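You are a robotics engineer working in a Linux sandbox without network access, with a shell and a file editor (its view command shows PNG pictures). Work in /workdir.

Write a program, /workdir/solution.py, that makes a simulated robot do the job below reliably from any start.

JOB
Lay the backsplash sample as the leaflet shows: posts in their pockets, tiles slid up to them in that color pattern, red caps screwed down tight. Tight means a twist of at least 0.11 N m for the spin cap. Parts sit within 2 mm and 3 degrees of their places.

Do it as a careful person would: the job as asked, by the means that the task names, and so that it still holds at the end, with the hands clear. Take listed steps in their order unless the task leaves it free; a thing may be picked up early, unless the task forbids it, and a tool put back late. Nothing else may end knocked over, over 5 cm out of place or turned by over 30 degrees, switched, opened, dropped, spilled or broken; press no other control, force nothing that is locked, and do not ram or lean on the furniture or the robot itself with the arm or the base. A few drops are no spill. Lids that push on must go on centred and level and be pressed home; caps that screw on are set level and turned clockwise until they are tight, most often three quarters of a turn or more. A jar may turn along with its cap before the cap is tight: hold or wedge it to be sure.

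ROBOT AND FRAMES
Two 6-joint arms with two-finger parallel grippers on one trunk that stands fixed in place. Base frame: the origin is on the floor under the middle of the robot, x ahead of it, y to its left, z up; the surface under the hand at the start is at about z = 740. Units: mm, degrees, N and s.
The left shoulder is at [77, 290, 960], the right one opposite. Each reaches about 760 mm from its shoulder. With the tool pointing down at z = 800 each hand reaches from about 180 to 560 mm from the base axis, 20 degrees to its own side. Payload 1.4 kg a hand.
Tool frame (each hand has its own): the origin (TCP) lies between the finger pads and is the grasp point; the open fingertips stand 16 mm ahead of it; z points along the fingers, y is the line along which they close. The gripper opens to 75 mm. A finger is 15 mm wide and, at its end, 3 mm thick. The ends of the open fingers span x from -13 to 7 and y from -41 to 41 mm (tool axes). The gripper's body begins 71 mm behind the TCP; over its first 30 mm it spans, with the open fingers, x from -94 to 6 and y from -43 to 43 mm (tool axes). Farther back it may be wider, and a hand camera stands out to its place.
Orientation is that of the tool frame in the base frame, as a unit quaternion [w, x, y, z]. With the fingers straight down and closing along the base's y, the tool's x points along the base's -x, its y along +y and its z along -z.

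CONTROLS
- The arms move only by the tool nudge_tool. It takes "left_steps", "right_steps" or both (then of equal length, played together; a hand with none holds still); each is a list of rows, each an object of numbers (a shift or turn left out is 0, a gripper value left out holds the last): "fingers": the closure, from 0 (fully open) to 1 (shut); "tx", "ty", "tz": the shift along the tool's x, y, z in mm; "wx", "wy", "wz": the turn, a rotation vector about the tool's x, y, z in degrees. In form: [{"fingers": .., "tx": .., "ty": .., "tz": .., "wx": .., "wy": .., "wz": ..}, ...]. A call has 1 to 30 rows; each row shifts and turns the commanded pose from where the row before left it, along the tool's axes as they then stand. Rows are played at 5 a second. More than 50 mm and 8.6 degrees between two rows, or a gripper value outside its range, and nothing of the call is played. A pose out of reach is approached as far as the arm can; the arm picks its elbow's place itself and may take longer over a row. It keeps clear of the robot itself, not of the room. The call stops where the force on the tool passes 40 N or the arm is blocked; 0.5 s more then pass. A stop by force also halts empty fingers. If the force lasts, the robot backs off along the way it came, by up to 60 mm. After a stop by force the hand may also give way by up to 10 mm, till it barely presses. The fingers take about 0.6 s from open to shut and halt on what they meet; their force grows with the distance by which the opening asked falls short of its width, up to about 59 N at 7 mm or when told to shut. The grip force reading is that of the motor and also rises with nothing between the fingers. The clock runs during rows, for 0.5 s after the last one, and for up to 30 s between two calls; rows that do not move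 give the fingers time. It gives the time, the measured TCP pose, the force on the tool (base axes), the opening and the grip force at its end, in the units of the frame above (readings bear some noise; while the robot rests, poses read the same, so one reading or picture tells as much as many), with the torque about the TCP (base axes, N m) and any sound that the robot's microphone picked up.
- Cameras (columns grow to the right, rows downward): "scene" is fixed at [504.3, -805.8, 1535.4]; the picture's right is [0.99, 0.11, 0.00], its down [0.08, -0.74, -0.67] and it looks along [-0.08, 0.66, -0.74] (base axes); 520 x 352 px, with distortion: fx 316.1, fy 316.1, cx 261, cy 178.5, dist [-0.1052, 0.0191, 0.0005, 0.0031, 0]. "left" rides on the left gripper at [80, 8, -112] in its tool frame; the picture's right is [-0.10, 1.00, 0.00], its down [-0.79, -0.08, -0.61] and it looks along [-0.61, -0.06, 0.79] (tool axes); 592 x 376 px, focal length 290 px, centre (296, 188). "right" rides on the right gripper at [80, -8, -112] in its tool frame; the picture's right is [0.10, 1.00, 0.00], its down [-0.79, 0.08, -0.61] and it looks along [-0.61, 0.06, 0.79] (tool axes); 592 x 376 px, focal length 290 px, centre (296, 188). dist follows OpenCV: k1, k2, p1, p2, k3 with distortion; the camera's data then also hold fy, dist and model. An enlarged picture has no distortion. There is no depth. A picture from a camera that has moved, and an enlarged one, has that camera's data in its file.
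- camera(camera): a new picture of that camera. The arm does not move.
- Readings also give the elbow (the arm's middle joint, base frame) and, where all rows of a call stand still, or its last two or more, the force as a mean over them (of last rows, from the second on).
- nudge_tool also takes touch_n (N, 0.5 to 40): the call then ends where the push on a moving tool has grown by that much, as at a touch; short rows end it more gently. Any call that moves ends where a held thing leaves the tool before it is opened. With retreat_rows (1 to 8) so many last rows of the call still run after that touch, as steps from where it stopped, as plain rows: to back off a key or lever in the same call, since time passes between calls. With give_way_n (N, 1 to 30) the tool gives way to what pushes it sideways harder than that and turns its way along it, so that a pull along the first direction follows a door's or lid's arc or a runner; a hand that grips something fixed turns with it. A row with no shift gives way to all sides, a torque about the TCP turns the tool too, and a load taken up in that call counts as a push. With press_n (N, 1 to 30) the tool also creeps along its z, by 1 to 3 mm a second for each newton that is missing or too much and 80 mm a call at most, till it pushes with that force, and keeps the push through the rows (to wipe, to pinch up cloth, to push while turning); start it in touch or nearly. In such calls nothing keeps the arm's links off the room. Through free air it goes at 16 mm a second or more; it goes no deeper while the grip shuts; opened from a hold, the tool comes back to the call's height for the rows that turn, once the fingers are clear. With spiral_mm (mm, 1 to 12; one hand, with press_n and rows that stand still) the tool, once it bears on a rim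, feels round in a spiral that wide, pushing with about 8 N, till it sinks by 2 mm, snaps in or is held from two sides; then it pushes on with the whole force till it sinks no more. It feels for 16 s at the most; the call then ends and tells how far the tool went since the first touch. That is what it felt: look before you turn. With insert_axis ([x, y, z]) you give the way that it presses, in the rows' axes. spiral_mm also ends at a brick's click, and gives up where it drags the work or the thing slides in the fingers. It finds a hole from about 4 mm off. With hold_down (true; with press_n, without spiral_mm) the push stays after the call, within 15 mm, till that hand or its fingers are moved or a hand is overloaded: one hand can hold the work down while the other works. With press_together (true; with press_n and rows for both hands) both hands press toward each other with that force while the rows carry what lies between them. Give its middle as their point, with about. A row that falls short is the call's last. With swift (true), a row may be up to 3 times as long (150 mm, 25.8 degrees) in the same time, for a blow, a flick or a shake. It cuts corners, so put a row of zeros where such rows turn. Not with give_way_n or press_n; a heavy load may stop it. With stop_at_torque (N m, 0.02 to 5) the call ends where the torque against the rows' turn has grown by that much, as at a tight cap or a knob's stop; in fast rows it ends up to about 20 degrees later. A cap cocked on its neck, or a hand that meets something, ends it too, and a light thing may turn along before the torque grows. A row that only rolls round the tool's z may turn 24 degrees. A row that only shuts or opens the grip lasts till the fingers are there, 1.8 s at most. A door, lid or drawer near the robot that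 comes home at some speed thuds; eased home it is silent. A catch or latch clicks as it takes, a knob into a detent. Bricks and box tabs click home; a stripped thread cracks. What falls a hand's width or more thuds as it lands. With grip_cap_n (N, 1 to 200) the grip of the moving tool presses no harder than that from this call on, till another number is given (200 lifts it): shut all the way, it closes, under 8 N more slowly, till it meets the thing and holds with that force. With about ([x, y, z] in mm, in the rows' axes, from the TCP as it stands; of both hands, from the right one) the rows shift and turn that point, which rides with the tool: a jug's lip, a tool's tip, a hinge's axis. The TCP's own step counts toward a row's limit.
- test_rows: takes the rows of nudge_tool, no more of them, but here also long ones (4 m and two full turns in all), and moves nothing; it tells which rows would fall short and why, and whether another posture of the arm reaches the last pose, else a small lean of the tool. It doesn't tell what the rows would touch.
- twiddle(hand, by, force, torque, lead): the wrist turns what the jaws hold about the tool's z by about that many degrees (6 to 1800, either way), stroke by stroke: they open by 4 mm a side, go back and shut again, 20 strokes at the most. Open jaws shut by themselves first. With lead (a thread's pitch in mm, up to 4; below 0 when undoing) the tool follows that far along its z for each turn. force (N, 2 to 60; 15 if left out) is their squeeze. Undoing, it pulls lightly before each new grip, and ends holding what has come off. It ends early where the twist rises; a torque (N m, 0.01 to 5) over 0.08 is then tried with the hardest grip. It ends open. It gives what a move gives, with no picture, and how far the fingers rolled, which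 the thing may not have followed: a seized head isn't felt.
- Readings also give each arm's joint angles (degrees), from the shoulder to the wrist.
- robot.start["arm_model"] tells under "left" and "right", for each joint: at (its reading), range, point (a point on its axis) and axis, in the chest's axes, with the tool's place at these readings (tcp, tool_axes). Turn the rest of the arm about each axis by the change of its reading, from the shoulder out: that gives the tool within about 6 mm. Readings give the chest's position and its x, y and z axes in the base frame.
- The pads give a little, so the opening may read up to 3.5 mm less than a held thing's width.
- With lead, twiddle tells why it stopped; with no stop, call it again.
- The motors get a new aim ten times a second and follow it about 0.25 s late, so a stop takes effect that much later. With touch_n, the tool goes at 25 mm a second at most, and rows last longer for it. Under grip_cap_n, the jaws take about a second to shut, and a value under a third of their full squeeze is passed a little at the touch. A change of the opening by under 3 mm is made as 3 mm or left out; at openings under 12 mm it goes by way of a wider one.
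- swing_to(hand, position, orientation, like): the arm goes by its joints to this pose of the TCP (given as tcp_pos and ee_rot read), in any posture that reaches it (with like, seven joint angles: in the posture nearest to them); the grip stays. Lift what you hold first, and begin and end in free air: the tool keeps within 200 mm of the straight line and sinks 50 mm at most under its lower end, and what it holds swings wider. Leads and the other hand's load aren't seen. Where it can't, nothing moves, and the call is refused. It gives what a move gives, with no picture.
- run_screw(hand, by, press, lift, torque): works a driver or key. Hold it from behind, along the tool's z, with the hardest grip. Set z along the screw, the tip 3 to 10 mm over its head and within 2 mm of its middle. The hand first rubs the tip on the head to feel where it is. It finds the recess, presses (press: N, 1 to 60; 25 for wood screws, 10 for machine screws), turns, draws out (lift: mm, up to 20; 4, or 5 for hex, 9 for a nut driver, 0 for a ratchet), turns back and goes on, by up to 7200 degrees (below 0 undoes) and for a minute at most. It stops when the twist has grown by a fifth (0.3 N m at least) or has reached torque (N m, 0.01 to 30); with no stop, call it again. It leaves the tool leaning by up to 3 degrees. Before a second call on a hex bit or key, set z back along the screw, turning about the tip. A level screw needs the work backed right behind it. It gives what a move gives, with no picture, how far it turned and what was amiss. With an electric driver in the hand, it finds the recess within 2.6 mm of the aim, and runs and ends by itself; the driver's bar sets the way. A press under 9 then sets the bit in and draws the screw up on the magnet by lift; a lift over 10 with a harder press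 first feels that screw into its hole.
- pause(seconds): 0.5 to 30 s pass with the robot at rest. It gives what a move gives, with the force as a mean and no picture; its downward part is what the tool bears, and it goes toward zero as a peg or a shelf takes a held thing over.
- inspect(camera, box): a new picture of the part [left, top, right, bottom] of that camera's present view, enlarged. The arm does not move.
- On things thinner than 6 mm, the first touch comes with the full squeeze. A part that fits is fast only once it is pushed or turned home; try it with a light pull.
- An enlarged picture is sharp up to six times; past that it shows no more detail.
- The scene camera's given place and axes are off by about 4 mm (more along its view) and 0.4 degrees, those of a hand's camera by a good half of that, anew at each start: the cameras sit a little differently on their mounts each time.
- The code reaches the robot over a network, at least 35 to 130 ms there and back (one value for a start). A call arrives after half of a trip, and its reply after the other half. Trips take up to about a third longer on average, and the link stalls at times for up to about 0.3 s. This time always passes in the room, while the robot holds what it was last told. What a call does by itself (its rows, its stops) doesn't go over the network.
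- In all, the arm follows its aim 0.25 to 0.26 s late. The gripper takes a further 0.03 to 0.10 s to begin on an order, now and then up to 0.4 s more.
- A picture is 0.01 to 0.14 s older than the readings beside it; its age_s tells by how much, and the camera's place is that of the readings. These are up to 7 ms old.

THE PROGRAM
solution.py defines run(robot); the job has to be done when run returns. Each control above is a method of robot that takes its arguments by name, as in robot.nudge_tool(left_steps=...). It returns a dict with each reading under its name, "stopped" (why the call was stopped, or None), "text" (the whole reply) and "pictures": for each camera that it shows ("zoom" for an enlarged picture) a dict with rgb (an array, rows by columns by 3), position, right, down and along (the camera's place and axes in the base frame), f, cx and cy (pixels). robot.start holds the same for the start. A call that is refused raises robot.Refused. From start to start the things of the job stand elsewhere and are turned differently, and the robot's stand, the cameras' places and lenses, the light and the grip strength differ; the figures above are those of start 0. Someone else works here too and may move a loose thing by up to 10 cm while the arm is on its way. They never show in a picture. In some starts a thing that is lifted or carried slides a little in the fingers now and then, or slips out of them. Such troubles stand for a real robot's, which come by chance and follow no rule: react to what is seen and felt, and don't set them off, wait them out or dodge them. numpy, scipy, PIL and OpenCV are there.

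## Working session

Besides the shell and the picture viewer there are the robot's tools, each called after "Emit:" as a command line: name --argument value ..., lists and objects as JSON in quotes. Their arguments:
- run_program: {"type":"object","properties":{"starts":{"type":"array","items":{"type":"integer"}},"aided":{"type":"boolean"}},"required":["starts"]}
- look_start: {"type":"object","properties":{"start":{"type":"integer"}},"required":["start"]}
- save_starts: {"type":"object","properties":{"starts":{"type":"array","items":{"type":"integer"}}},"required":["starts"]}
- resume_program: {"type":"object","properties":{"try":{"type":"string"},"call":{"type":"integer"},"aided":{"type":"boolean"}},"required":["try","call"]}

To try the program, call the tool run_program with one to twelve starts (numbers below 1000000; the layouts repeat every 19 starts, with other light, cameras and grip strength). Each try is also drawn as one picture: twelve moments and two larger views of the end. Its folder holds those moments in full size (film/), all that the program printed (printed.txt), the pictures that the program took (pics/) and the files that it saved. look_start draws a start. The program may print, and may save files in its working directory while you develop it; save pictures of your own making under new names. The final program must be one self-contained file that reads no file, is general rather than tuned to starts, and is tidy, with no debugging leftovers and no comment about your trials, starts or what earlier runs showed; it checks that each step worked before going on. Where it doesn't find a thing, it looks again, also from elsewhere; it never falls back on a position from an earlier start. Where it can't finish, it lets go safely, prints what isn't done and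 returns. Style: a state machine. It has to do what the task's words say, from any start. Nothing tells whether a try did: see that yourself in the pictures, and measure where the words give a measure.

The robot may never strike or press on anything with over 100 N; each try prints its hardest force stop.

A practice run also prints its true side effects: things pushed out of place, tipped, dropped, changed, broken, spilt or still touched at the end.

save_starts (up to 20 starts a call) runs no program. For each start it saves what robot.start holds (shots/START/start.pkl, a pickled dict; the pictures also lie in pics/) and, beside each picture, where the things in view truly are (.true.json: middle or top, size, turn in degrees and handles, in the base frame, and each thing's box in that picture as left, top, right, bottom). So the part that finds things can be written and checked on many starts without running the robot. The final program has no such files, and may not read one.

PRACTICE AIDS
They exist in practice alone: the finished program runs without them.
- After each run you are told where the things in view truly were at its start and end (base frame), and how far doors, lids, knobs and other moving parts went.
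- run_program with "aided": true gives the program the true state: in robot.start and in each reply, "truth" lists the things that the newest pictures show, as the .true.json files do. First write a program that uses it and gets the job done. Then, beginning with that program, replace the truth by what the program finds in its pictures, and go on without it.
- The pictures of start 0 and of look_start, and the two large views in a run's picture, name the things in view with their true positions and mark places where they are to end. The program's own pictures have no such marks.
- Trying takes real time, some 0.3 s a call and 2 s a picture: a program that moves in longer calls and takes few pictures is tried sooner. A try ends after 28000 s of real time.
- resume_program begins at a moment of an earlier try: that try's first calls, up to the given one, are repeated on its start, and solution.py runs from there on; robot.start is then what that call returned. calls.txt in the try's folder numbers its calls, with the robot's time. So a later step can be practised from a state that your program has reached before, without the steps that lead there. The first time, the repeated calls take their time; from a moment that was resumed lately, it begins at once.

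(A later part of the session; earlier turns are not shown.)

```bash
cd /workdir; cat parts/c_vision.py
```

```text
# ---------------------------------------------------------------- pictures

class View:
    """A picture from a hand's camera, with the readings that go with it."""

    def __init__(self, picture, arm):
        self.rgb = np.asarray(picture['rgb'], np.float32)
        self.f, self.centre = picture['f'], np.array([picture['cx'], picture['cy']])
        self.arm, self.q, self.gap = arm, arm.q.copy(), arm.gap

    @property
    def tool(self):
        return self.arm.true_pose(self.q)

    @property
    def camera(self):
        return self.tool @ self.arm.mount

    def project(self, points):
        """Pixels for points in the camera's frame."""
        return self.centre + self.f * points[..., :2] / np.maximum(points[..., 2:], 5.)

    def sample(self, image, pixels, outside=0):
        x, y = np.float32(pixels[..., 0] - 0.5), np.float32(pixels[..., 1] - 0.5)
        return cv2.remap(image, x, y, cv2.INTER_LINEAR, borderMode=cv2.BORDER_CONSTANT, borderValue=outside)

    def shade(self, solids, margin):
        """A mask of the pixels that these solids (in the camera's frame) hide, grown by a margin in mm."""
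        mask = np.zeros(self.rgb.shape[:2], np.uint8)
        for solid in solids:
            if solid[:, 2].min() > 5:
                hull = cv2.convexHull(np.int32(np.clip(self.project(solid), -9000, 9000)))
                cv2.fillConvexPoly(mask, hull, 255)
                cv2.polylines(mask, [hull], True, 255, int(np.clip(2 * margin * self.f / solid[:, 2].max(), 1, 80)))
        return mask

    def hidden(self, solids=(), margin=1.5):
        """A mask of what the gripper and these solids (in the base frame) hide."""
        from_tool, from_base = inv(self.arm.mount), inv(self.camera)
        return self.shade([apply(from_tool, s) for s in gripper_solids(self.gap)]
                          + [apply(from_base, s) for s in solids], margin)


def trace(contour, T, view, spacing):
    """Points along a contour, as seen with the thing at T in the camera's frame, and their outward normals."""
    ring = contour.vertices
    if contour.form == 'solid':
        ring = ring[cv2.convexHull(np.float32(view.project(apply(T, ring))), clockwise=True, returnPoints=False).ravel()]
    if contour.form in ('solid', 'face'):
        ring = np.r_[ring, ring[:1]]
    sides = np.diff(ring, axis=0)
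    lengths = norm(sides)
    ends = np.cumsum(lengths)
    along = np.arange(spacing / 2, ends[-1], spacing * (2 if ends[-1] > 600 else 1))
    index = np.searchsorted(ends, along)
    left = ends[index] - along
    keep = (lengths[index] < 10) | (np.minimum(left, lengths[index] - left) > 1.5)
    index, left = index[keep], left[keep]
    tangents = sides[index] / lengths[index, None]
    points = ring[index + 1] - tangents * left[:, None]
    step = view.project(apply(T, points + 0.1 * tangents)) - view.project(apply(T, points))
    return points, np.c_[-step[:, 1], step[:, 0]] / (norm(step)[:, None] + 1e-9)


def match(shape, T, view, mask, reach):
    """Searches across each contour, within reach (mm). Gives points, normals, found pixels and strengths."""
    rows = []
    for number, contour in enumerate(shape.contours):
        points, normals = trace(contour, T, view, shape.spacing)
        seen = apply(T, points)
        pixels = view.project(seen)
        covers = [c.vertices for c in shape.contours if c.form == 'solid' and c is not contour]
        covers = covers if contour.form == 'solid' else shape.solids[1:] if contour.wall else []
        blind = mask | view.shade([apply(T, c) for c in covers], 1.) if covers else mask
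        free = (view.sample(blind, pixels[None], 255)[0] == 0) & (seen[:, 2] > 30) if len(points) else []
        if not np.any(free):
            continue
        points, normals, seen, pixels = points[free], normals[free], seen[free], pixels[free]
        scale = view.f / np.median(seen[:, 2])
        blur = max(0.7, 0.3 * scale)
        pad = 3 * blur + scale * (4 if contour.form == 'ridge' else contour.wall)
        offsets = np.arange(-np.ceil(reach * scale + pad), np.ceil(reach * scale + pad) + 0.1, 0.5)
        rays = pixels[:, None] + offsets[:, None] * normals[:, None]
        tone = contour.tone(view.sample(view.rgb, rays))
        blocked = view.sample(blind, rays, 255) > 0
        if contour.form == 'ridge':
            width = max(1.6 * scale, 1.)
            score = 2.5 * (gaussian_filter1d(tone, 1.5 * width, axis=1) - gaussian_filter1d(tone, 4 * width, axis=1))
        else:
            score = -5 * blur * gaussian_filter1d(tone, 2 * blur, axis=1, order=1)
        score[cv2.dilate(np.uint8(blocked), np.ones((1, 2 * int(2 * blur) + 1))) > 0] = 0
        if contour.wall:
            drop = ((view.project(apply(T, points - contour.wall * UP)) - pixels) * normals).sum(1)
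            lower = np.minimum(np.arange(len(offsets)) + np.int32(2 * np.maximum(drop, 0))[:, None], len(offsets) - 1)
            score = np.sqrt(np.maximum(score, 0) + 0.003)
            score = (0.6 * score + 0.4 * np.take_along_axis(score, lower, 1)) ** 2
        near = np.exp(-0.5 * (offsets / (reach * scale)) ** 2) * (abs(offsets) <= 1.2 * reach * scale + 1)
        peak = np.pad((score[:, 1:-1] >= score[:, :-2]) & (score[:, 1:-1] > score[:, 2:]), ((0, 0), (1, 1)))
        best = np.clip((score * near * peak).argmax(1), 1, len(offsets) - 2)
        a, b, c = (score[np.arange(len(best)), best + k] for k in (-1, 0, 1))
        found = offsets[best] + 0.25 * np.clip((a - c) / np.minimum(a - 2 * b + c, -1e-9), -1, 1)
        strength = np.clip(b / 0.12, 0, 1) * (b > 0.04) * (near[best] > 0)
        rows.append(np.c_[points, normals, pixels + found[:, None] * normals, strength, np.full(len(b), number)])
    return np.concatenate(rows) if rows else np.zeros((0, 9))


@dataclass
class Fit:
    """A measured pose. Support is the share of the contour in sight that agrees with it, length that part in mm."""
    pose: np.ndarray
    support: float
    length: float
    information: np.ndarray
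    surprise: float = 0.

    def good(self, support=0.6, length=40.):
        return self.support >= support and self.length >= length

    def doubt(self):
        """The standard deviations of the pose, along and about its own axes."""
        return np.sqrt(np.diag(np.linalg.inv(self.information)))


def fit(shape, views, guess, spread, reaches=(6, 3, 1.5, 1), covers=(), masks=None):
    """Moves a shape from the guess, which is good to this spread in its own axes, onto its edges in the pictures."""
    masks = masks or [view.hidden(covers) for view in views]
    cameras = [inv(view.camera) for view in views]
    prior = np.diag(1 / np.square(np.asarray(spread, float)))
    pose, information, agree = guess, prior, np.zeros(0)
    for reach in reaches:
        found = [match(shape, C @ pose, view, mask, reach) for C, view, mask in zip(cameras, views, masks)]
        if sum(len(m) for m in found) < 6:
            return Fit(guess, 0., 0., prior)
        for slack in (0.5, 0.3, 0.2, 0.15):
            information, gradient, agree = prior.copy(), prior @ twist(inv(guess) @ pose), []
            for C, view, m in zip(cameras, views, found):
                T = C @ pose
                seen = apply(T, m[:, :3])
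                depth = seen[:, 2]
                miss = ((view.project(seen) - m[:, 5:7]) * m[:, 3:5]).sum(1) * depth / view.f
                pull = np.c_[m[:, 3:5], -(m[:, 3:5] * seen[:, :2]).sum(1) / depth] @ T[:3, :3]
                J = np.c_[pull, np.radians(np.cross(m[:, :3], pull))]
                noise = np.hypot(0.25, 0.6 * depth / view.f)
                weight = m[:, 7] / noise ** 2 / 2 / (1 + (miss / np.maximum(slack * reach, 0.7 * noise)) ** 2)
                information += J.T @ (J * weight[:, None])
                gradient += J.T @ (miss * weight)
                agree.append((m[:, 7] > 0) & (abs(miss) < 1.5 * noise))
            pose = pose @ untwist(-np.linalg.solve(information, gradient))
            agree = np.concatenate(agree)
    off = twist(inv(guess) @ pose)
    return Fit(pose, agree.mean(), agree.sum() * shape.spacing / len(views), information, np.sqrt(off @ prior @ off))


# ---------------------------------------------------------------- finding things

WORK_AREA = ((130., 760.), (-790., 560.))


class Plan:
    """A picture laid out flat at a height, as seen from above: rows run along y, columns along x."""

    def __init__(self, view, z, step=1., covers=(), radius=430.):
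        self.step, self.z, self.eye = step, z, view.camera[:3, 3]
        axes = [np.arange(max(low, c - radius), max(min(high, c + radius), low + 9), step)
                for (low, high), c in zip(WORK_AREA, self.eye)]
        self.origin = np.array([axes[0][0], axes[1][0]])
        x, y = np.meshgrid(*axes)
        seen = apply(inv(view.camera), np.dstack([x, y, np.full(x.shape, z)]))
        pixels = view.project(seen)
        self.rgb = view.sample(cv2.GaussianBlur(view.rgb, (0, 0), 0.6), pixels)
        self.valid = (view.sample(view.hidden(covers), pixels, 255) == 0) & (seen[..., 2] > 30)
        self.valid[[0, -1]] = self.valid[:, [0, -1]] = False
        self.rim = cv2.dilate(np.uint8(~self.valid), np.ones((5, 5))) > 0

    def blobs(self, mask, opening):
        """Rectangles round the patches of a mask: pose, length, width, fill, and the share of outline cut off."""
        kernel = cv2.getStructuringElement(cv2.MORPH_ELLIPSE, (opening, opening))
        mask = cv2.morphologyEx(np.uint8(mask & self.valid), cv2.MORPH_OPEN, kernel)
        for outline in cv2.findContours(mask, cv2.RETR_EXTERNAL, cv2.CHAIN_APPROX_NONE)[0]:
            if 60 < len(outline) < 600:
                centre, (a, b), angle = cv2.minAreaRect(outline)
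                pose = flat(*(self.origin + self.step * np.array(centre)), self.z, angle + 90 * (b > a))
                cut = self.rim[outline[:, 0, 1], outline[:, 0, 0]].mean()
                yield pose, max(a, b) * self.step, min(a, b) * self.step, cv2.contourArea(outline) / (a * b + 1), cut

    def masks(self, kind):
        rgb = self.rgb
        if kind == 'cap':
            return [(share(rgb, (1, -2, 1)) > level) & (rgb[..., 0] > 1.6 * rgb[..., 2]) for level in (0.19, 0.25)]
        if 'green' in kind:
            tint = np.minimum(share(rgb, (-1, 1, 0)), share(rgb, (0, 1, -1)) + 0.01)
            return [tint > level for level in (0.012, 0.03, 0.06)]
        if 'blue' in kind:
            tint = np.minimum(share(rgb, (-0.5, 0, 0.5)), share(rgb, (0, -1, 1)))
            return [tint > level for level in (0.02, 0.05, 0.09)]
        warmth = share(rgb, (1, 0, -1))
        plain = (share(rgb, (-1, 1, 0)) < 0.035) & (warmth > -0.08)
        return [plain & (warmth < limit) & (rgb[..., 2] > level)
                for limit, levels in ((0.1, (45, 70, 95, 120, 145, 165, 185, 200, 215)), (0.06, (45, 95)), (0.03, (45, 95)))
                for level in levels]

    def guesses(self, kind):
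        """Rough poses of the patches that have a thing's colour and size."""
        length, width = sorted(SHAPES[kind].size, reverse=True)
        found = []
        for mask in self.masks(kind):
            for pose, a, b, fill, cut in self.blobs(mask, 13 if kind == 'post' else 7):
                if kind == 'cap':
                    fits = 27 < b < 52 and a < 85 and fill > 0.6
                elif kind == 'post':
                    fits = 22 < b < 48 and 30 < a < 62 and fill > 0.7
                else:
                    fits = 0.85 < a / length < 1.2 and 0.8 < b / width < 1.3 and fill > 0.62
                if fits and cut < 0.3:
                    found.append((cut - fill + abs(a / length - 1) + abs(b / width - 1), pose))
        kept = []
        for _, pose in sorted(found, key=lambda f: f[0]):
            if all(apart(pose, other) > 15 for other in kept):
                kept.append(pose)
        return kept


def board_guesses(view, covers=()):
    """Rough poses of the board, from the pattern of its yellow ribs on grey."""
    plan = Plan(view, BOARD_TOP + 2, 1.5, covers)
    tone = np.float32(yellow(plan.rgb))
    around = cv2.morphologyEx(tone, cv2.MORPH_OPEN, np.ones((7, 7)))
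    ribs = np.float32((tone - around > 0.15) & (cv2.dilate(around, np.ones((7, 7))) < 0.25) & ~plan.rim)
    if ribs.sum() < 60:
        return []
    grey = np.float32(((abs(around) < 0.25) - 1.) * plan.valid)
    small = [cv2.resize(image, None, fx=1 / 3, fy=1 / 3, interpolation=cv2.INTER_AREA) for image in (ribs, grey)]
    step, half = 4.5, 48
    near = cv2.GaussianBlur(small[0], (0, 0), 1.)
    best = []
    for yaw in range(0, 360, 4):
        lines, area = np.zeros((2, 2 * half + 1, 2 * half + 1), np.float32)
        spot = lambda points: np.int32(np.round(apply(turn(z=yaw), points)[:, :2] / step + half))
        cv2.polylines(lines, [spot(c.vertices) for c in SHAPES['board'].contours if c.form == 'ridge'], False, 1)
        cv2.fillConvexPoly(area, spot(rectangle(350, 180, 0)), 1)
        score = (cv2.filter2D(near, -1, lines, borderType=cv2.BORDER_CONSTANT)
                 + 0.015 * cv2.filter2D(small[1], -1, area, borderType=cv2.BORDER_CONSTANT))
        _, top, _, place = cv2.minMaxLoc(score)
        best.append((top, flat(*(plan.origin + step * np.array(place) + 1.5), BOARD_TOP, yaw)))
    top, pose = max(best, key=lambda b: b[0])
    return [pose, pose @ turn(z=180)] if top > 3 else []


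def find_board(view, covers=()):
    """The board in one picture, whichever way it lies, or None."""
    fits = [fit(SHAPES['board'], [view], guess, (15, 15, 12, 4, 4, 4), (14, 10, 6, 3, 2), covers)
            for guess in board_guesses(view, covers)]
    fits.sort(key=lambda f: -f.support)
    if fits and fits[0].good(0.7, 450) and fits[0].support > fits[1].support + 0.04:
        return fits[0]
    return None


def refine(kind, views, rough, height, covers=(), slack=1.):
    """Fits a loose thing that stands upright near a rough pose, with its underside at about this height."""
    pose = levelled(rough, height)
    if kind.endswith('tile'):
        return fit(SHAPES[kind], views, pose, (10, 10, 4 * slack, 1.5 * slack, 1.5 * slack, 8), (8, 4, 2, 1.5), covers)
    spread = (10, 10, 4 * slack, 10, 10, 20)
    starts = [pose @ turn(z=90), pose] if kind == 'post' else [pose]
    fits = [fit(SHAPES[kind], views, start, spread, (8, 6, 4, 2.5, 1.5, 1), covers) for start in starts]
    return max(fits, key=lambda f: f.support - 0.04 * f.surprise ** 2)


def find_parts(view, kinds, covers=(), slack=1.):
    """The loose things of these kinds that a picture shows, as pairs of kind and fit."""
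    found, plans = [], {}
    for kind in kinds:
        underside, level = {'post': (744., 747.), 'cap': (744., 757.)}.get(kind, (BOARD_TOP, BOARD_TOP + 7))
        if level not in plans:
            plans[level] = Plan(view, level, covers=covers)
        for rough in plans[level].guesses(kind):
            result = refine(kind, [view], rough, underside, covers, slack)
            if result.good(0.6, 0.9 * sum(SHAPES[kind].size)) and result.surprise < 4:
                found.append((kind, result))
    return found
```

```bash
cd /workdir; cat parts/d_robot.py
```

```text
# ---------------------------------------------------------------- the robot

FULL_GAP = 75.
ROW_SHIFT, ROW_TURN, MAX_ROWS = 48., 8.3, 30
FRICTION = np.array([0.2, 0.85, 0.45, 0.25, 0.33, 0.28])
MID_POSTURE = np.array([0., 35., 90., 50., 0., 0.])


class Setback(Exception):
    """A step did not go as planned."""


def read_pose(reply, hand):
    w, x, y, z = reply[hand + '_ee_rot']
    return frame(Rotation.from_quat([x, y, z, w]).as_matrix(), reply[hand + '_tcp_pos'])


def camera_pose(picture):
    U, _, V = np.linalg.svd(np.array([picture['right'], picture['down'], picture['along']]).T)
    return frame(U @ V, picture['position'])


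def joint_error(q, terms):
    """How far the joints truly stand from their readings: an offset and a slope for each, and the wrist's sag."""
    error = terms[:6] + terms[6:12] * np.radians(q - MID_POSTURE)
    error[3] += terms[12] * np.radians(q[1] + q[2] + q[3] - 180)
    return error


class Calibration:
    """A Kalman filter over both arms' joint errors and the board's place, fed with pictures of the board."""
    TERMS = {'left': slice(0, 13), 'right': slice(13, 26)}
    VIEW_NOISE = np.diag([0.8, 0.8, 0.8, 0.25, 0.25, 0.2]) ** 2

    def __init__(self):
        mean = np.r_[np.zeros(6), -0.5, -0.5, -0.5, 0., -2., 0., -1.5]
        spread = np.r_[1., 1.5, 1.5, 2., 2., 2.5, np.full(7, 0.8)]
        self.state = np.r_[mean, mean, np.zeros(3)]
        self.covariance = np.diag(np.r_[spread, spread, np.zeros(3)] ** 2)
        self.knows_board = False

    @property
    def board(self):
        return flat(*self.state[26:28], BOARD_TOP, self.state[28])

    def update(self, view, result):
        seen = view.arm.mount @ inv(view.camera) @ result.pose
        moved = apart(result.pose, self.board) > 40 or abs(wrap(yaw_of(result.pose) - self.state[28])) > 12
        if not self.knows_board or moved or not self.correct(view, seen, result, 60):
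            self.state[26:] = *result.pose[:2, 3], yaw_of(result.pose)
            self.covariance[26:] = self.covariance[:, 26:] = 0
            self.covariance[26:, 26:] = np.diag([50., 50., 10.]) ** 2
            self.knows_board = self.correct(view, seen, result, np.inf)

    def correct(self, view, seen, result, gate):
        def miss(x):
            tool = forward(view.arm.hand, view.q + joint_error(view.q, x[self.TERMS[view.arm.hand]]))
            return twist(inv(flat(*x[26:28], BOARD_TOP, x[28])) @ tool @ seen)

        P = self.covariance + np.diag(np.r_[np.zeros(26), 0.3, 0.3, 0.1] ** 2)
        x = self.state
        for _ in range(3):
            r = miss(x)
            H = np.array([(miss(x + 0.01 * e) - r) / 0.01 for e in np.eye(len(x))]).T
            S = H @ P @ H.T + np.linalg.inv(result.information) + self.VIEW_NOISE
            innovation = -r - H @ (self.state - x)
            gain = P @ H.T @ np.linalg.inv(S)
            x = self.state + gain @ innovation
        if innovation @ np.linalg.solve(S, innovation) > gate:
            return False
        self.state, self.covariance = x, P - gain @ S @ gain.T
        return True


def rows_between(A, B):
    """The rows of nudge_tool that lead straight from one commanded pose to another."""
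    way, spin = B[:3, 3] - A[:3, 3], rotvec(A[:3, :3].T @ B[:3, :3])
    count = int(max(1, np.ceil(norm(way) / ROW_SHIFT), np.ceil(norm(spin) / ROW_TURN)))
    poses = [frame(A[:3, :3] @ rot(*spin * s), A[:3, 3] + way * s) for s in np.linspace(0, 1, count + 1)]
    return [dict(zip(('tx', 'ty', 'tz', 'wx', 'wy', 'wz'), map(float, twist(inv(P) @ Q))))
            for P, Q in zip(poses, poses[1:])]


class Arm:
    """One arm. Poses given to it and taken from it are true ones, as far as the calibration knows."""

    def __init__(self, robot, hand, calibration):
        self.robot, self.hand, self.calibration = robot, hand, calibration
        self.read(robot.start)
        self.aim, self.bias = read_pose(robot.start, hand), np.zeros(6)
        self.mount = inv(self.aim) @ camera_pose(robot.start['pictures'][hand])
        self.first_view = View(robot.start['pictures'][hand], self)
        self.mount_known, self.blind, self.caution = False, {}, 0.

    def read(self, reply):
        self.reply = reply
        q = inverse(self.hand, read_pose(reply, self.hand))
        if q is None:
            j, s = reply[self.hand + '_joint angles'], SIDE[self.hand]
            q = np.array([-s * j[0], j[1], j[3], j[4], s * (j[5] - 90), s * j[6]])
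        self.q, self.gap = q, reply[self.hand + '_finger_gap']

    def error(self, q):
        return joint_error(q, self.calibration.state[Calibration.TERMS[self.hand]])

    def true_pose(self, q):
        return forward(self.hand, q + self.error(q))

    @property
    def pose(self):
        return self.true_pose(self.q)

    def joints_for(self, T, margin=0.):
        """The joint readings at which the tool is truly at T, or None where they pass the joints' ranges."""
        q = inverse(self.hand, T)
        if q is None:
            return None
        q = q - self.error(q - self.error(q))
        return q if np.all(q > JOINT_LOW + margin) and np.all(q < JOINT_HIGH - margin) else None

    def needed(self, T):
        q = self.joints_for(T)
        if q is None:
            raise Setback(f'a pose is out of the {self.hand} arm\'s reach')
        return q

    def raised(self, T, z):
        """T brought up to this height, and drawn toward the shoulder if the reach asks for it."""
        inward = arm_root(self.hand) - T[:3, 3]
        inward[2] = 0
        for pull in range(0, 120, 4):
            higher = shift(*(UP * max(z - T[2, 3], 0) + inward * pull / norm(inward))) @ T
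            if self.joints_for(higher) is not None:
                return higher
        raise Setback(f'the {self.hand} arm finds no way up')

    # -- moving

    def play(self, path, gap=None, rest=1, **options):
        """Commands these joint angles in turn, with the fingers at this gap."""
        rows = []
        for q in path:
            goal = forward(self.hand, q)
            rows += rows_between(self.aim, goal)
            self.aim = goal
        rows += [{'tx': 0.}] * rest
        if gap is not None:
            rows[0] = dict(rows[0], fingers=float(np.clip(1 - gap / FULL_GAP, 0, 1)))
        for first in range(0, len(rows), MAX_ROWS):
            self.read(self.robot.nudge_tool(**{self.hand + '_steps': rows[first:first + MAX_ROWS]}, **options))
            here = read_pose(self.reply, self.hand)
            if self.reply['stopped']:
                self.aim = here
                raise Setback(f'the {self.hand} arm was stopped: {self.reply["stopped"]}')
            if 'out of reach' in self.reply['text'] and norm(here[:3, 3] - self.aim[:3, 3]) > 15:
                self.aim, self.caution = here, self.caution + 5
                raise Setback(f'the {self.hand} arm fell short of its way')

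    def settle(self):
        """Gives the present aim as an absolute command, since the sum of many small steps drifts."""
        x, y, z, w = Rotation.from_matrix(self.aim[:3, :3]).as_quat().tolist()
        try:
            self.read(self.robot.swing_to(hand=self.hand, position=self.aim[:3, 3].tolist(), orientation=[w, x, y, z],
                                          like=list(self.reply[self.hand + '_joint angles'])))
        except self.robot.Refused:
            return
        self.bias = np.zeros(6)

    def lead(self, way):
        """How far ahead the command has to lie for the joints to go this way against their friction."""
        return self.bias + FRICTION * np.sign(way) * (abs(way) > np.array([0.04, 0.04, 0.04, 0.1, 0.1, 0.1]))

    def glide(self, poses, step=15., gap=None):
        """Goes through these poses on straight lines, so many mm a row."""
        path, here, q = [], self.pose, self.q
        for goal in poses:
            change = twist(inv(here) @ goal)
            count = int(max(1, np.ceil(norm(change[:3]) / step), np.ceil(norm(change[3:]) / min(step / 3, 7.6))))
            for s in np.arange(1, count + 1) / count:
                before, q = q, self.needed(here @ untwist(s * change))
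                path.append(q + self.lead(q - before))
            here = goal
        self.play(path, gap)

    def miss(self, T, point=(0., 0., 10.)):
        """How far the fingertips are from where T puts them, and the turn that is left, in base axes."""
        here = self.pose
        return np.r_[apply(T, point) - apply(here, point), rotvec(T[:3, :3] @ here[:3, :3].T)]

    def reach(self, T, tolerance=1., step=15.):
        """Goes to T. While the tool stays off it, the command leans further and the tolerance widens."""
        for allowed in tolerance + 0.5 * np.arange(6):
            self.glide([T], step)
            miss = self.miss(T)
            if norm(miss[:3]) < allowed and norm(miss[3:]) < 0.6 * allowed:
                return
            self.bias = self.bias + 0.3 * min(1, 4 / norm(miss)) * (self.needed(T) - self.q)
        if norm(miss[:3]) > tolerance + 5:
            raise Setback(f'the {self.hand} hand stays {norm(miss[:3]):.0f} mm from its aim')

    def travel(self, T, height, gap=None):
        """Goes up to this height, across by the joints, and down to T. A gap is given only with empty fingers."""
        self.bias = np.zeros(6)
        ends = [self.needed(self.raised(pose, height)) for pose in (self.pose, T)]
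        way = twist(inv(self.true_pose(ends[0])) @ self.true_pose(ends[1]))
        rows = max(norm(way[:3]) / 40, abs(ends[1] - ends[0]).max() / 7)
        count = int(np.ceil(rows)) + 1
        ease = lambda s: s - 0.5 * np.sin(2 * np.pi * s) / (2 * np.pi) * min(1, 4 / count)
        poses = [self.raised(self.true_pose(ends[0] + ease(k / count) * (ends[1] - ends[0])), height)
                 for k in range(count + 1)]
        path, q = [], self.q
        up, down = poses[0][2, 3] - self.pose[2, 3], poses[-1][2, 3] - T[2, 3]
        rise = [self.raised(self.pose, z) for z in np.arange(self.pose[2, 3] + 15, poses[0][2, 3], 25)]
        sink = [self.raised(T, z) for z in np.arange(T[2, 3], poses[-1][2, 3] - 1, 25)[::-1]]
        for pose in rise + poses[:1] * int(up > 1) + poses + sink + [T] * int(down <= 1):
            before, q = q, self.needed(pose)
            path.append(q + self.lead(q - before))
        self.play(path, gap, **({} if gap is None else {'grip_cap_n': 200.}))
        self.settle()

    def rise(self, z, gap=None):
        """Goes straight up to this height."""
        here = self.pose
        if z > here[2, 3] + 1:
            self.glide([self.raised(here, level) for level in np.linspace(here[2, 3], z, 4)[1:]], 15, gap)

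    def grip(self, force):
        self.play([], 0., 5, grip_cap_n=float(force))

    def release(self, gap):
        """Takes the push off what the fingers hold, and opens them."""
        self.play([self.q])
        self.play([], gap, 2)

    # -- seeing

    def look(self):
        return View(self.robot.camera(camera=self.hand)['pictures'][self.hand], self)

    def zoom(self, points, margin=5.):
        """An enlarged picture that holds these points."""
        size = np.array(self.first_view.rgb.shape[1::-1], float)
        seen = apply(inv(self.pose @ self.mount), points)
        pixels = np.clip(self.first_view.project(seen), 0, size)
        extent = np.ptp(pixels, axis=0) + 2 * margin * self.first_view.f / max(seen[:, 2].mean(), 30)
        half = size / 2 * np.clip((extent / size).max(), 0.18, 0.95)
        middle = np.clip((pixels.min(0) + pixels.max(0)) / 2, half, size - half)
        box = [int(round(v)) for v in (*(middle - half), *(middle + half))]
        return View(self.robot.inspect(camera=self.hand, box=box)['pictures']['zoom'], self)

    def in_sight(self, T, gap, points):
        """Which of these points the camera would see with the tool at T."""
        view = self.first_view
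        if gap not in self.blind:
            self.blind[gap] = view.shade([apply(inv(self.mount), solid) for solid in gripper_solids(gap)], 3.)
        return view.sample(self.blind[gap], view.project(apply(inv(T @ self.mount), points))[None], 255)[0] == 0

    def find_mount(self, view):
        """Finds how the camera sits on the hand, from the outline of the open fingers."""
        result = fit(finger_shape(view.gap), [view], view.tool, (2.5, 2.5, 2.5, 0.25, 0.25, 0.25), (7, 4, 2, 1),
                     masks=[np.zeros(view.rgb.shape[:2], np.uint8)])
        if result.good(0.75, 150):
            self.mount, self.mount_known = inv(result.pose) @ view.camera, True
```

```bash
cd /workdir; cat parts/e_plan.py
```

```text
# ---------------------------------------------------------------- what goes where, and by which grip

ROW_HOME, ROW_ENTRY = 26.4, 48.4
THREAD_START, THREAD_PITCH = 17., 3.
MARGIN_SPOTS = [(x, side) for x in (-130, -70, 0, 70, 130) for side in (-1, 1)]


@dataclass(frozen=True)
class Slot:
    """A place on the board, whose label lies at -y. Row 1 is the rear row and row -1 the front one."""
    kind: str
    x: float
    row: int = 0

    @property
    def home(self):
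        return shift(self.x, self.row * ROW_HOME, {'post': -POCKET_DEPTH, 'cap': TILE_HEIGHT}.get(self.kind, 0.))

    def __str__(self):
        return f"{('', 'rear ', 'front ')[self.row]}{('middle', 'right', 'left')[int(np.sign(self.x))]} {self.kind}"


STAGES = [
    [Slot('post', -PITCH), Slot('post', PITCH)],
    [Slot('green long tile', -PITCH, 1), Slot('white long tile', PITCH, 1)],
    [Slot('white half tile', -1.5 * PITCH, -1), Slot('green long tile', 0., -1), Slot('blue half tile', 1.5 * PITCH, -1)],
    [Slot('cap', -PITCH), Slot('cap', PITCH)],
]
SLOTS = [slot for stage in STAGES for slot in stage]


@dataclass(frozen=True)
class Handling:
    """The fingers' gaps before, in and after a grip, its force, and the turns that leave the thing looking the same."""
    opening: float
    width: float
    release: float
    force: float
    spins: tuple


def handling(kind):
    return {'post': Handling(32., 9.5, 28., 35., (0, 180)),
            'cap': Handling(44., 26.5, 44., 24., tuple(range(0, 360, 45)))}.get(kind, Handling(62., 49., 59., 40., (0, 180)))


@lru_cache(None)
def surface(kind):
    """Points that cover the tops of a thing's solids."""
    points = []
    for solid in SHAPES[kind].solids:
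        low, high = solid.min(0), solid.max(0)
        axes = [np.linspace(low[k], high[k], int((high[k] - low[k]) / 3) + 2) for k in (0, 1)]
        points += [(x, y, high[2]) for x in axes[0] for y in axes[1] if np.hypot(x, y) <= norm(solid[:, :2]).max() + 0.1]
    return np.array(points)


@dataclass(eq=False)
class Thing:
    """Credit tells how well the pictures bear a thing out."""
    kind: str
    pose: np.ndarray
    credit: float = np.inf

    @property
    def solids(self):
        return [apply(self.pose, solid) for solid in SHAPES[self.kind].solids]

    @property
    def corners(self):
        return np.concatenate(self.solids)

    @property
    def points(self):
        return apply(self.pose, surface(self.kind))

    def overlaps(self, other):
        def within(a, b):
            x, y, z = abs(apply(inv(a.pose), b.pose[:3, 3]))
            return x < SHAPES[a.kind].size[0] / 2 + 8 and y < SHAPES[a.kind].size[1] / 2 + 8 and z < 25
        return within(self, other) or within(other, self)


def points_of(things):
    return np.concatenate([thing.points for thing in things] + [np.zeros((0, 3))])


@lru_cache(None)
def gripper_hulls(gap):
    camera = block(50, 56, -150, -100) + (90, 0, 0)
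    pieces = gripper_solids(gap) + [camera]
    return [ConvexHull(piece).equations for piece in pieces], np.concatenate(pieces[-2:])


def crowding(T, gap, obstacles):
    """A cost for the gripper at T coming close to these points, or to the table with its body."""
    hulls, body = gripper_hulls(gap)
    if apply(T, body)[:, 2].min() < BOARD_TOP + 18:
        return np.inf
    near = apply(inv(T), obstacles[norm(obstacles - T[:3, 3]) < 170])
    if not len(near):
        return 0.
    room = min((near @ planes[:, :3].T + planes[:, 3]).max(1).min() for planes in hulls)
    return max(4 - room, 0.) if room > 0 else np.inf


def strain(arm, T, comfort=1.):
    """A cost for the arm's posture at T. It jumps where the room to the nearest limit is less than the comfort asked."""
    q = arm.joints_for(T, 2.)
    if q is None:
        return np.inf
    room = min((np.minimum(q - JOINT_LOW, JOINT_HIGH - q).min() - 2) / 4, (q[2] - 27) / 11,
               (apart(T @ arm.mount, frame(p=arm_root(arm.hand))) - 90) / 40,
               (room_from_stand(forward(arm.hand, q)) - 3 - arm.caution) / 7)
    if room < 0.15:
        return np.inf
    cost = max(55 - q[2], 0) / 12 + max(abs(q[5]) - 85, 0) / 20 + max(abs(q[4]) - 40, 0) / 20
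    return cost + (room < comfort) * (10 + 20 * (comfort - room))


def fingertips(gap):
    """Points along the edges of the fingers' lowest parts, in the tool frame."""
    pieces = gripper_solids(gap)[0:4:2]
    return np.concatenate([piece[:4] + s * (piece[4:] - piece[:4]) for piece in pieces for s in np.linspace(0, 0.6, 17)])


def cap_grip(pitch):
    return tool_pose((0, 0, 26), 0, pitch) @ shift(1.5, 0, 0)


@lru_cache(None)
def grips(kind):
    """The poses of the tool, in a thing's frame, in which it can be held, each with a cost."""
    if kind == 'cap':
        return [(cap_grip(pitch), abs(pitch) / 12) for pitch in (0, -10, -18, -25, 12, 22)]
    if kind == 'post':
        return [(tool_pose((0, 0, 31), yaw, pitch) @ shift(3, 0, 0), abs(pitch) / 12)
                for yaw in range(0, 180, 15) for pitch in (0, -10, -18, -25, 12, 22)]
    offsets = (10, 28, 45, -12, -30, -45) if 'long' in kind else (0, 15, -15)
    found = []
    for pitch, offset in itertools.product((0, 9, 17, 24, -10, -18), offsets):
        tips = apply(tool_pose((0, 0, 0), 0, pitch), fingertips(TILE_WIDTH))
        lift = 1.5 - tips[:, 2].min()
        middle = tips[tips[:, 2] + lift < TILE_HEIGHT, 0].mean()
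        found.append((tool_pose((-offset - middle, 0, lift), 0, pitch), abs(pitch) / 15 + abs(offset - offsets[0]) / 35))
    return found


def ways_in(slot):
    """Paths into a slot, as a thing's poses on the board from hovering to resting, each with a cost.

    Posts and tiles go in tilted and short of their places, and are then pushed up to the pocket's corner or the rib.
    """
    if slot.kind == 'cap':
        return [([shift(slot.x, 0, 36), shift(slot.x, 0, 9)], 0.)]
    ways = []
    if slot.kind == 'post':
        for i, j in itertools.product((-1, 1), repeat=2):
            corner = (i * FOOT[0] / 2, j * FOOT[1] / 2, 0)
            ways.append(([shift(slot.x + i * d, j * d, z) @ about(corner, turn(-j * tilt, i * tilt, 0))
                          for d, z, tilt in ((-2, 4, 5), (-2, -6, 5), (9, -6, 5), (9, -8, 0))], 0.))
        return ways
    half = SHAPES[slot.kind].size[0] / 2
    slope = 3.5 if 'long' in slot.kind else 5.5
    for lead, lean in itertools.product([-np.sign(slot.x)] if slot.x else (-1, 1), range(-12, 13, 3)):
        corner = (lead * half, -np.sign(lean) * TILE_WIDTH / 2, 0)
        ways.append(([shift(slot.x + lead * d, slot.row * ROW_ENTRY, z) @ about(corner, turn(y=lead * tilt) @ turn(x=lean))
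                      for d, z, tilt in ((-2.5, 8, slope), (-2.5, -4.5, slope), (7, -4.5, slope), (7, -3, 0))], abs(lean) / 2))
    return ways


def ways_aside(kind, spot):
    """The path to a spot on the board's free margin, where a thing can change hands."""
    x, side = spot
    place = shift(x, side * 90) if kind.endswith('tile') else flat(x, side * 80, 0, 90)
    return [([shift(z=8) @ place, shift(z=-3) @ place], abs(x) / 200)]


def best_take(arm, thing, grip, obstacles, comfort=1.):
    """The cost of taking a thing by a grip, and the best of the thing's like poses for it."""
    manner = handling(thing.kind)
    options = []
    for spin in manner.spins:
        pose = thing.pose @ turn(z=spin)
        cost = strain(arm, pose @ grip, comfort)
        options.append((cost + crowding(pose @ grip, manner.opening, obstacles) if cost < np.inf else cost, pose))
    return min(options, key=lambda option: option[0])


def best_put(arm, kind, grip, board, ways, obstacles, comfort=1.):
    """The cost of putting a held thing down on one of these ways, and the best of them."""
    manner = handling(kind)
    best = (np.inf, None)
    for (way, cost), spin in itertools.product(sorted(ways, key=lambda w: w[1]), manner.spins):
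        hovering, resting = (board @ pose @ turn(z=spin) @ grip for pose in (way[0], way[-1]))
        if cost < best[0]:
            cost += max(strain(arm, hovering, comfort), strain(arm, resting, comfort))
        if cost < best[0]:
            cost += crowding(shift(z=3) @ resting, manner.release, obstacles)
        if cost < best[0]:
            best = (cost, [pose @ turn(z=spin) for pose in way])
    return best


@dataclass
class Route:
    """The next move of a thing on its way to a slot: along one of these ways, or drawn nearer by so many mm."""
    cost: float
    thing: Thing
    slot: Slot
    arm: Arm = None
    grip: np.ndarray = None
    ways: list = None
    aside: bool = False
    draw: float = 0.


def toward_robot(tile):
    """A frame at the foot of a tile's far side, with x along the way to the robot."""
    spin = -90 if tile.pose[0, 1] > 0 else 90
    return levelled(tile.pose, tile.pose[2, 3]) @ turn(z=spin) @ shift(-TILE_WIDTH / 2)


def find_route(arms, thing, slot, board, others, vacated):
    """The cheapest way to bring a thing to its slot: directly, by the margin, or after drawing it nearer.

    A tile is only drawn as far as other tiles have lain, which shows that the rails go on.
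    """
    kind = thing.kind
    obstacles = points_of(others)
    options = [(arm, grip, cost) for arm in arms for grip, cost in grips(kind)]
    entry = ways_in(slot)
    beside = points_of([other for other in others if kind != 'cap' or other.kind != 'post'])

    def takes(item):
        return np.array([cost + best_take(arm, item, grip, obstacles)[0] for arm, grip, cost in options])

    def puts(ways, points):
        return np.array([best_put(arm, kind, grip, board, ways, points)[0] for arm, grip, _ in options])

    finish = puts(entry, beside)
    legs = [(finish, entry)]
    if (takes(thing) + finish).min() > 4:
        for spot in MARGIN_SPOTS:
            ways = ways_aside(kind, spot)
            resting = Thing(kind, board @ shift(z=3) @ ways[0][0][-1])
            if apart(resting.pose, thing.pose) > 25 and not any(resting.overlaps(other) for other in others):
                legs.append((puts(ways, obstacles) + 5 + (takes(resting) + finish).min(), ways))

    def cheapest(item):
        start = takes(item)
        totals, ways = min(((start + costs, ways) for costs, ways in legs), key=lambda leg: leg[0].min())
        return Route(totals.min(), thing, slot, *options[totals.argmin()][:2], ways, ways is not entry)

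    routes = [cheapest(thing)]
    if kind.endswith('tile') and routes[0].cost > 4 and apart(thing.pose, board) > 220:
        face = toward_robot(thing)
        rails = max([x for x, y, _ in apply(inv(face), np.reshape(vacated, (-1, 3))) if abs(y) < 35 and x < 220] + [25.])
        for length in np.arange(15., min(rails, 110), 15.):
            moved = Thing(kind, shift(*face[:3, 0] * length) @ thing.pose)
            if len(obstacles) and norm(obstacles[:, None, :2] - moved.points[None, ::2, :2]).min() < 10:
                break
            routes.append(Route(cheapest(moved).cost + 3 + length / 40, thing, slot, draw=length))
    return min(routes, key=lambda route: route.cost)


def find_shove(arms, at_work, face, length, obstacles):
    """An arm, a gap and the tool's pose at first touch, to push an upright face along the x axis of its frame."""
    best = (np.inf, None)
    for yaw, pitch, side in itertools.product((0, 90, 180, 270), (0, 12, 22, -12, -22, -32), range(-40, 41, 8)):
        gap = 0. if yaw % 180 else 30.
        if (gap and side) or np.hypot(pitch, side) > 43:
            continue
        T = tool_pose((0, 0, 0), yaw, pitch, side)
        tips = apply(T, fingertips(gap))
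        tips[:, 2] -= (lift := tips[:, 2].min() - 1.)
        low = tips[tips[:, 2] < TILE_HEIGHT]
        overhang = low[:, 0].max() - low[low[:, 2] < 4, 0].max()
        touch = face @ shift(-low[:, 0].max(), -low[:, 1].mean(), -lift) @ T
        way = face[:3, 0]
        for arm in arms:
            cost = (abs(pitch) + abs(side)) / 14 + overhang / 2 + gap / 60 + 2 * (arm is not at_work)
            for T in (shift(*-11 * way) @ touch, shift(*length * way) @ touch):
                cost += strain(arm, T, 0.4) if cost < best[0] else 0
                cost += crowding(T, gap, obstacles) if cost < best[0] else 0
            if cost < best[0]:
                best = (cost, (arm, gap, touch))
    if best[1] is None:
        raise Setback('neither arm can push the tile')
    return best[1]


def find_strokes(arms, at_work, centre):
    """An arm, a grip, and the yaws between which it can turn a cap that stands here."""
    best = (np.inf, None)
    for arm, (grip, cost) in itertools.product(arms, grips('cap')):
        yaws = np.arange(-200, 201, 10)
        costs = np.array([strain(arm, centre @ turn(z=yaw) @ grip, 0.7) for yaw in yaws])
        for span in (6, 12, 18):
            for first in range(len(yaws) - span):
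                total = cost + costs[first:first + span + 1].max() + 36 / span + 1.5 * (arm is not at_work)
                if total < best[0]:
                    best = (total, (arm, grip, yaws[first + span], yaws[first]))
    if best[1] is None:
        raise Setback('neither arm can turn the cap')
    return best[1]


def find_vantage(arms, at_work, thing, height, across=False):
    """An arm, a gap and a pose of the tool, this far above a thing, from which the camera sees its outline.

    A view across the thing's length shows best where its ends lie.
    """
    outline = thing.points[abs(surface(thing.kind)[:, :2] / np.array(SHAPES[thing.kind].size)).max(1) > 0.47]
    best = (np.inf, None)
    for arm, gap in itertools.product(arms, (0., FULL_GAP)):
        for yaw, pitch, back in itertools.product(range(0, 360, 30), (0, -15), (-10, 35, 70, 110, 160)):
            T = levelled(thing.pose, thing.pose[2, 3]) @ turn(z=yaw) @ tool_pose((-back, 0, height), 0, pitch)
            cost = back / 100 - pitch / 40 + 3 * (arm is not at_work) + across * abs(wrap(yaw - 90, 180)) / 12
            if cost < best[0]:
                cost += strain(arm, T, 0.4)
            if cost < best[0]:
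                cost += 8 * (1 - arm.in_sight(T, gap, outline).mean()) + abs(arm.joints_for(T) - arm.q).max() / 100
            if cost < best[0]:
                best = (cost, (arm, gap, T))
    if best[1] is None:
        raise Setback(f'neither hand can look at the {thing.kind}')
    return best[1]
```

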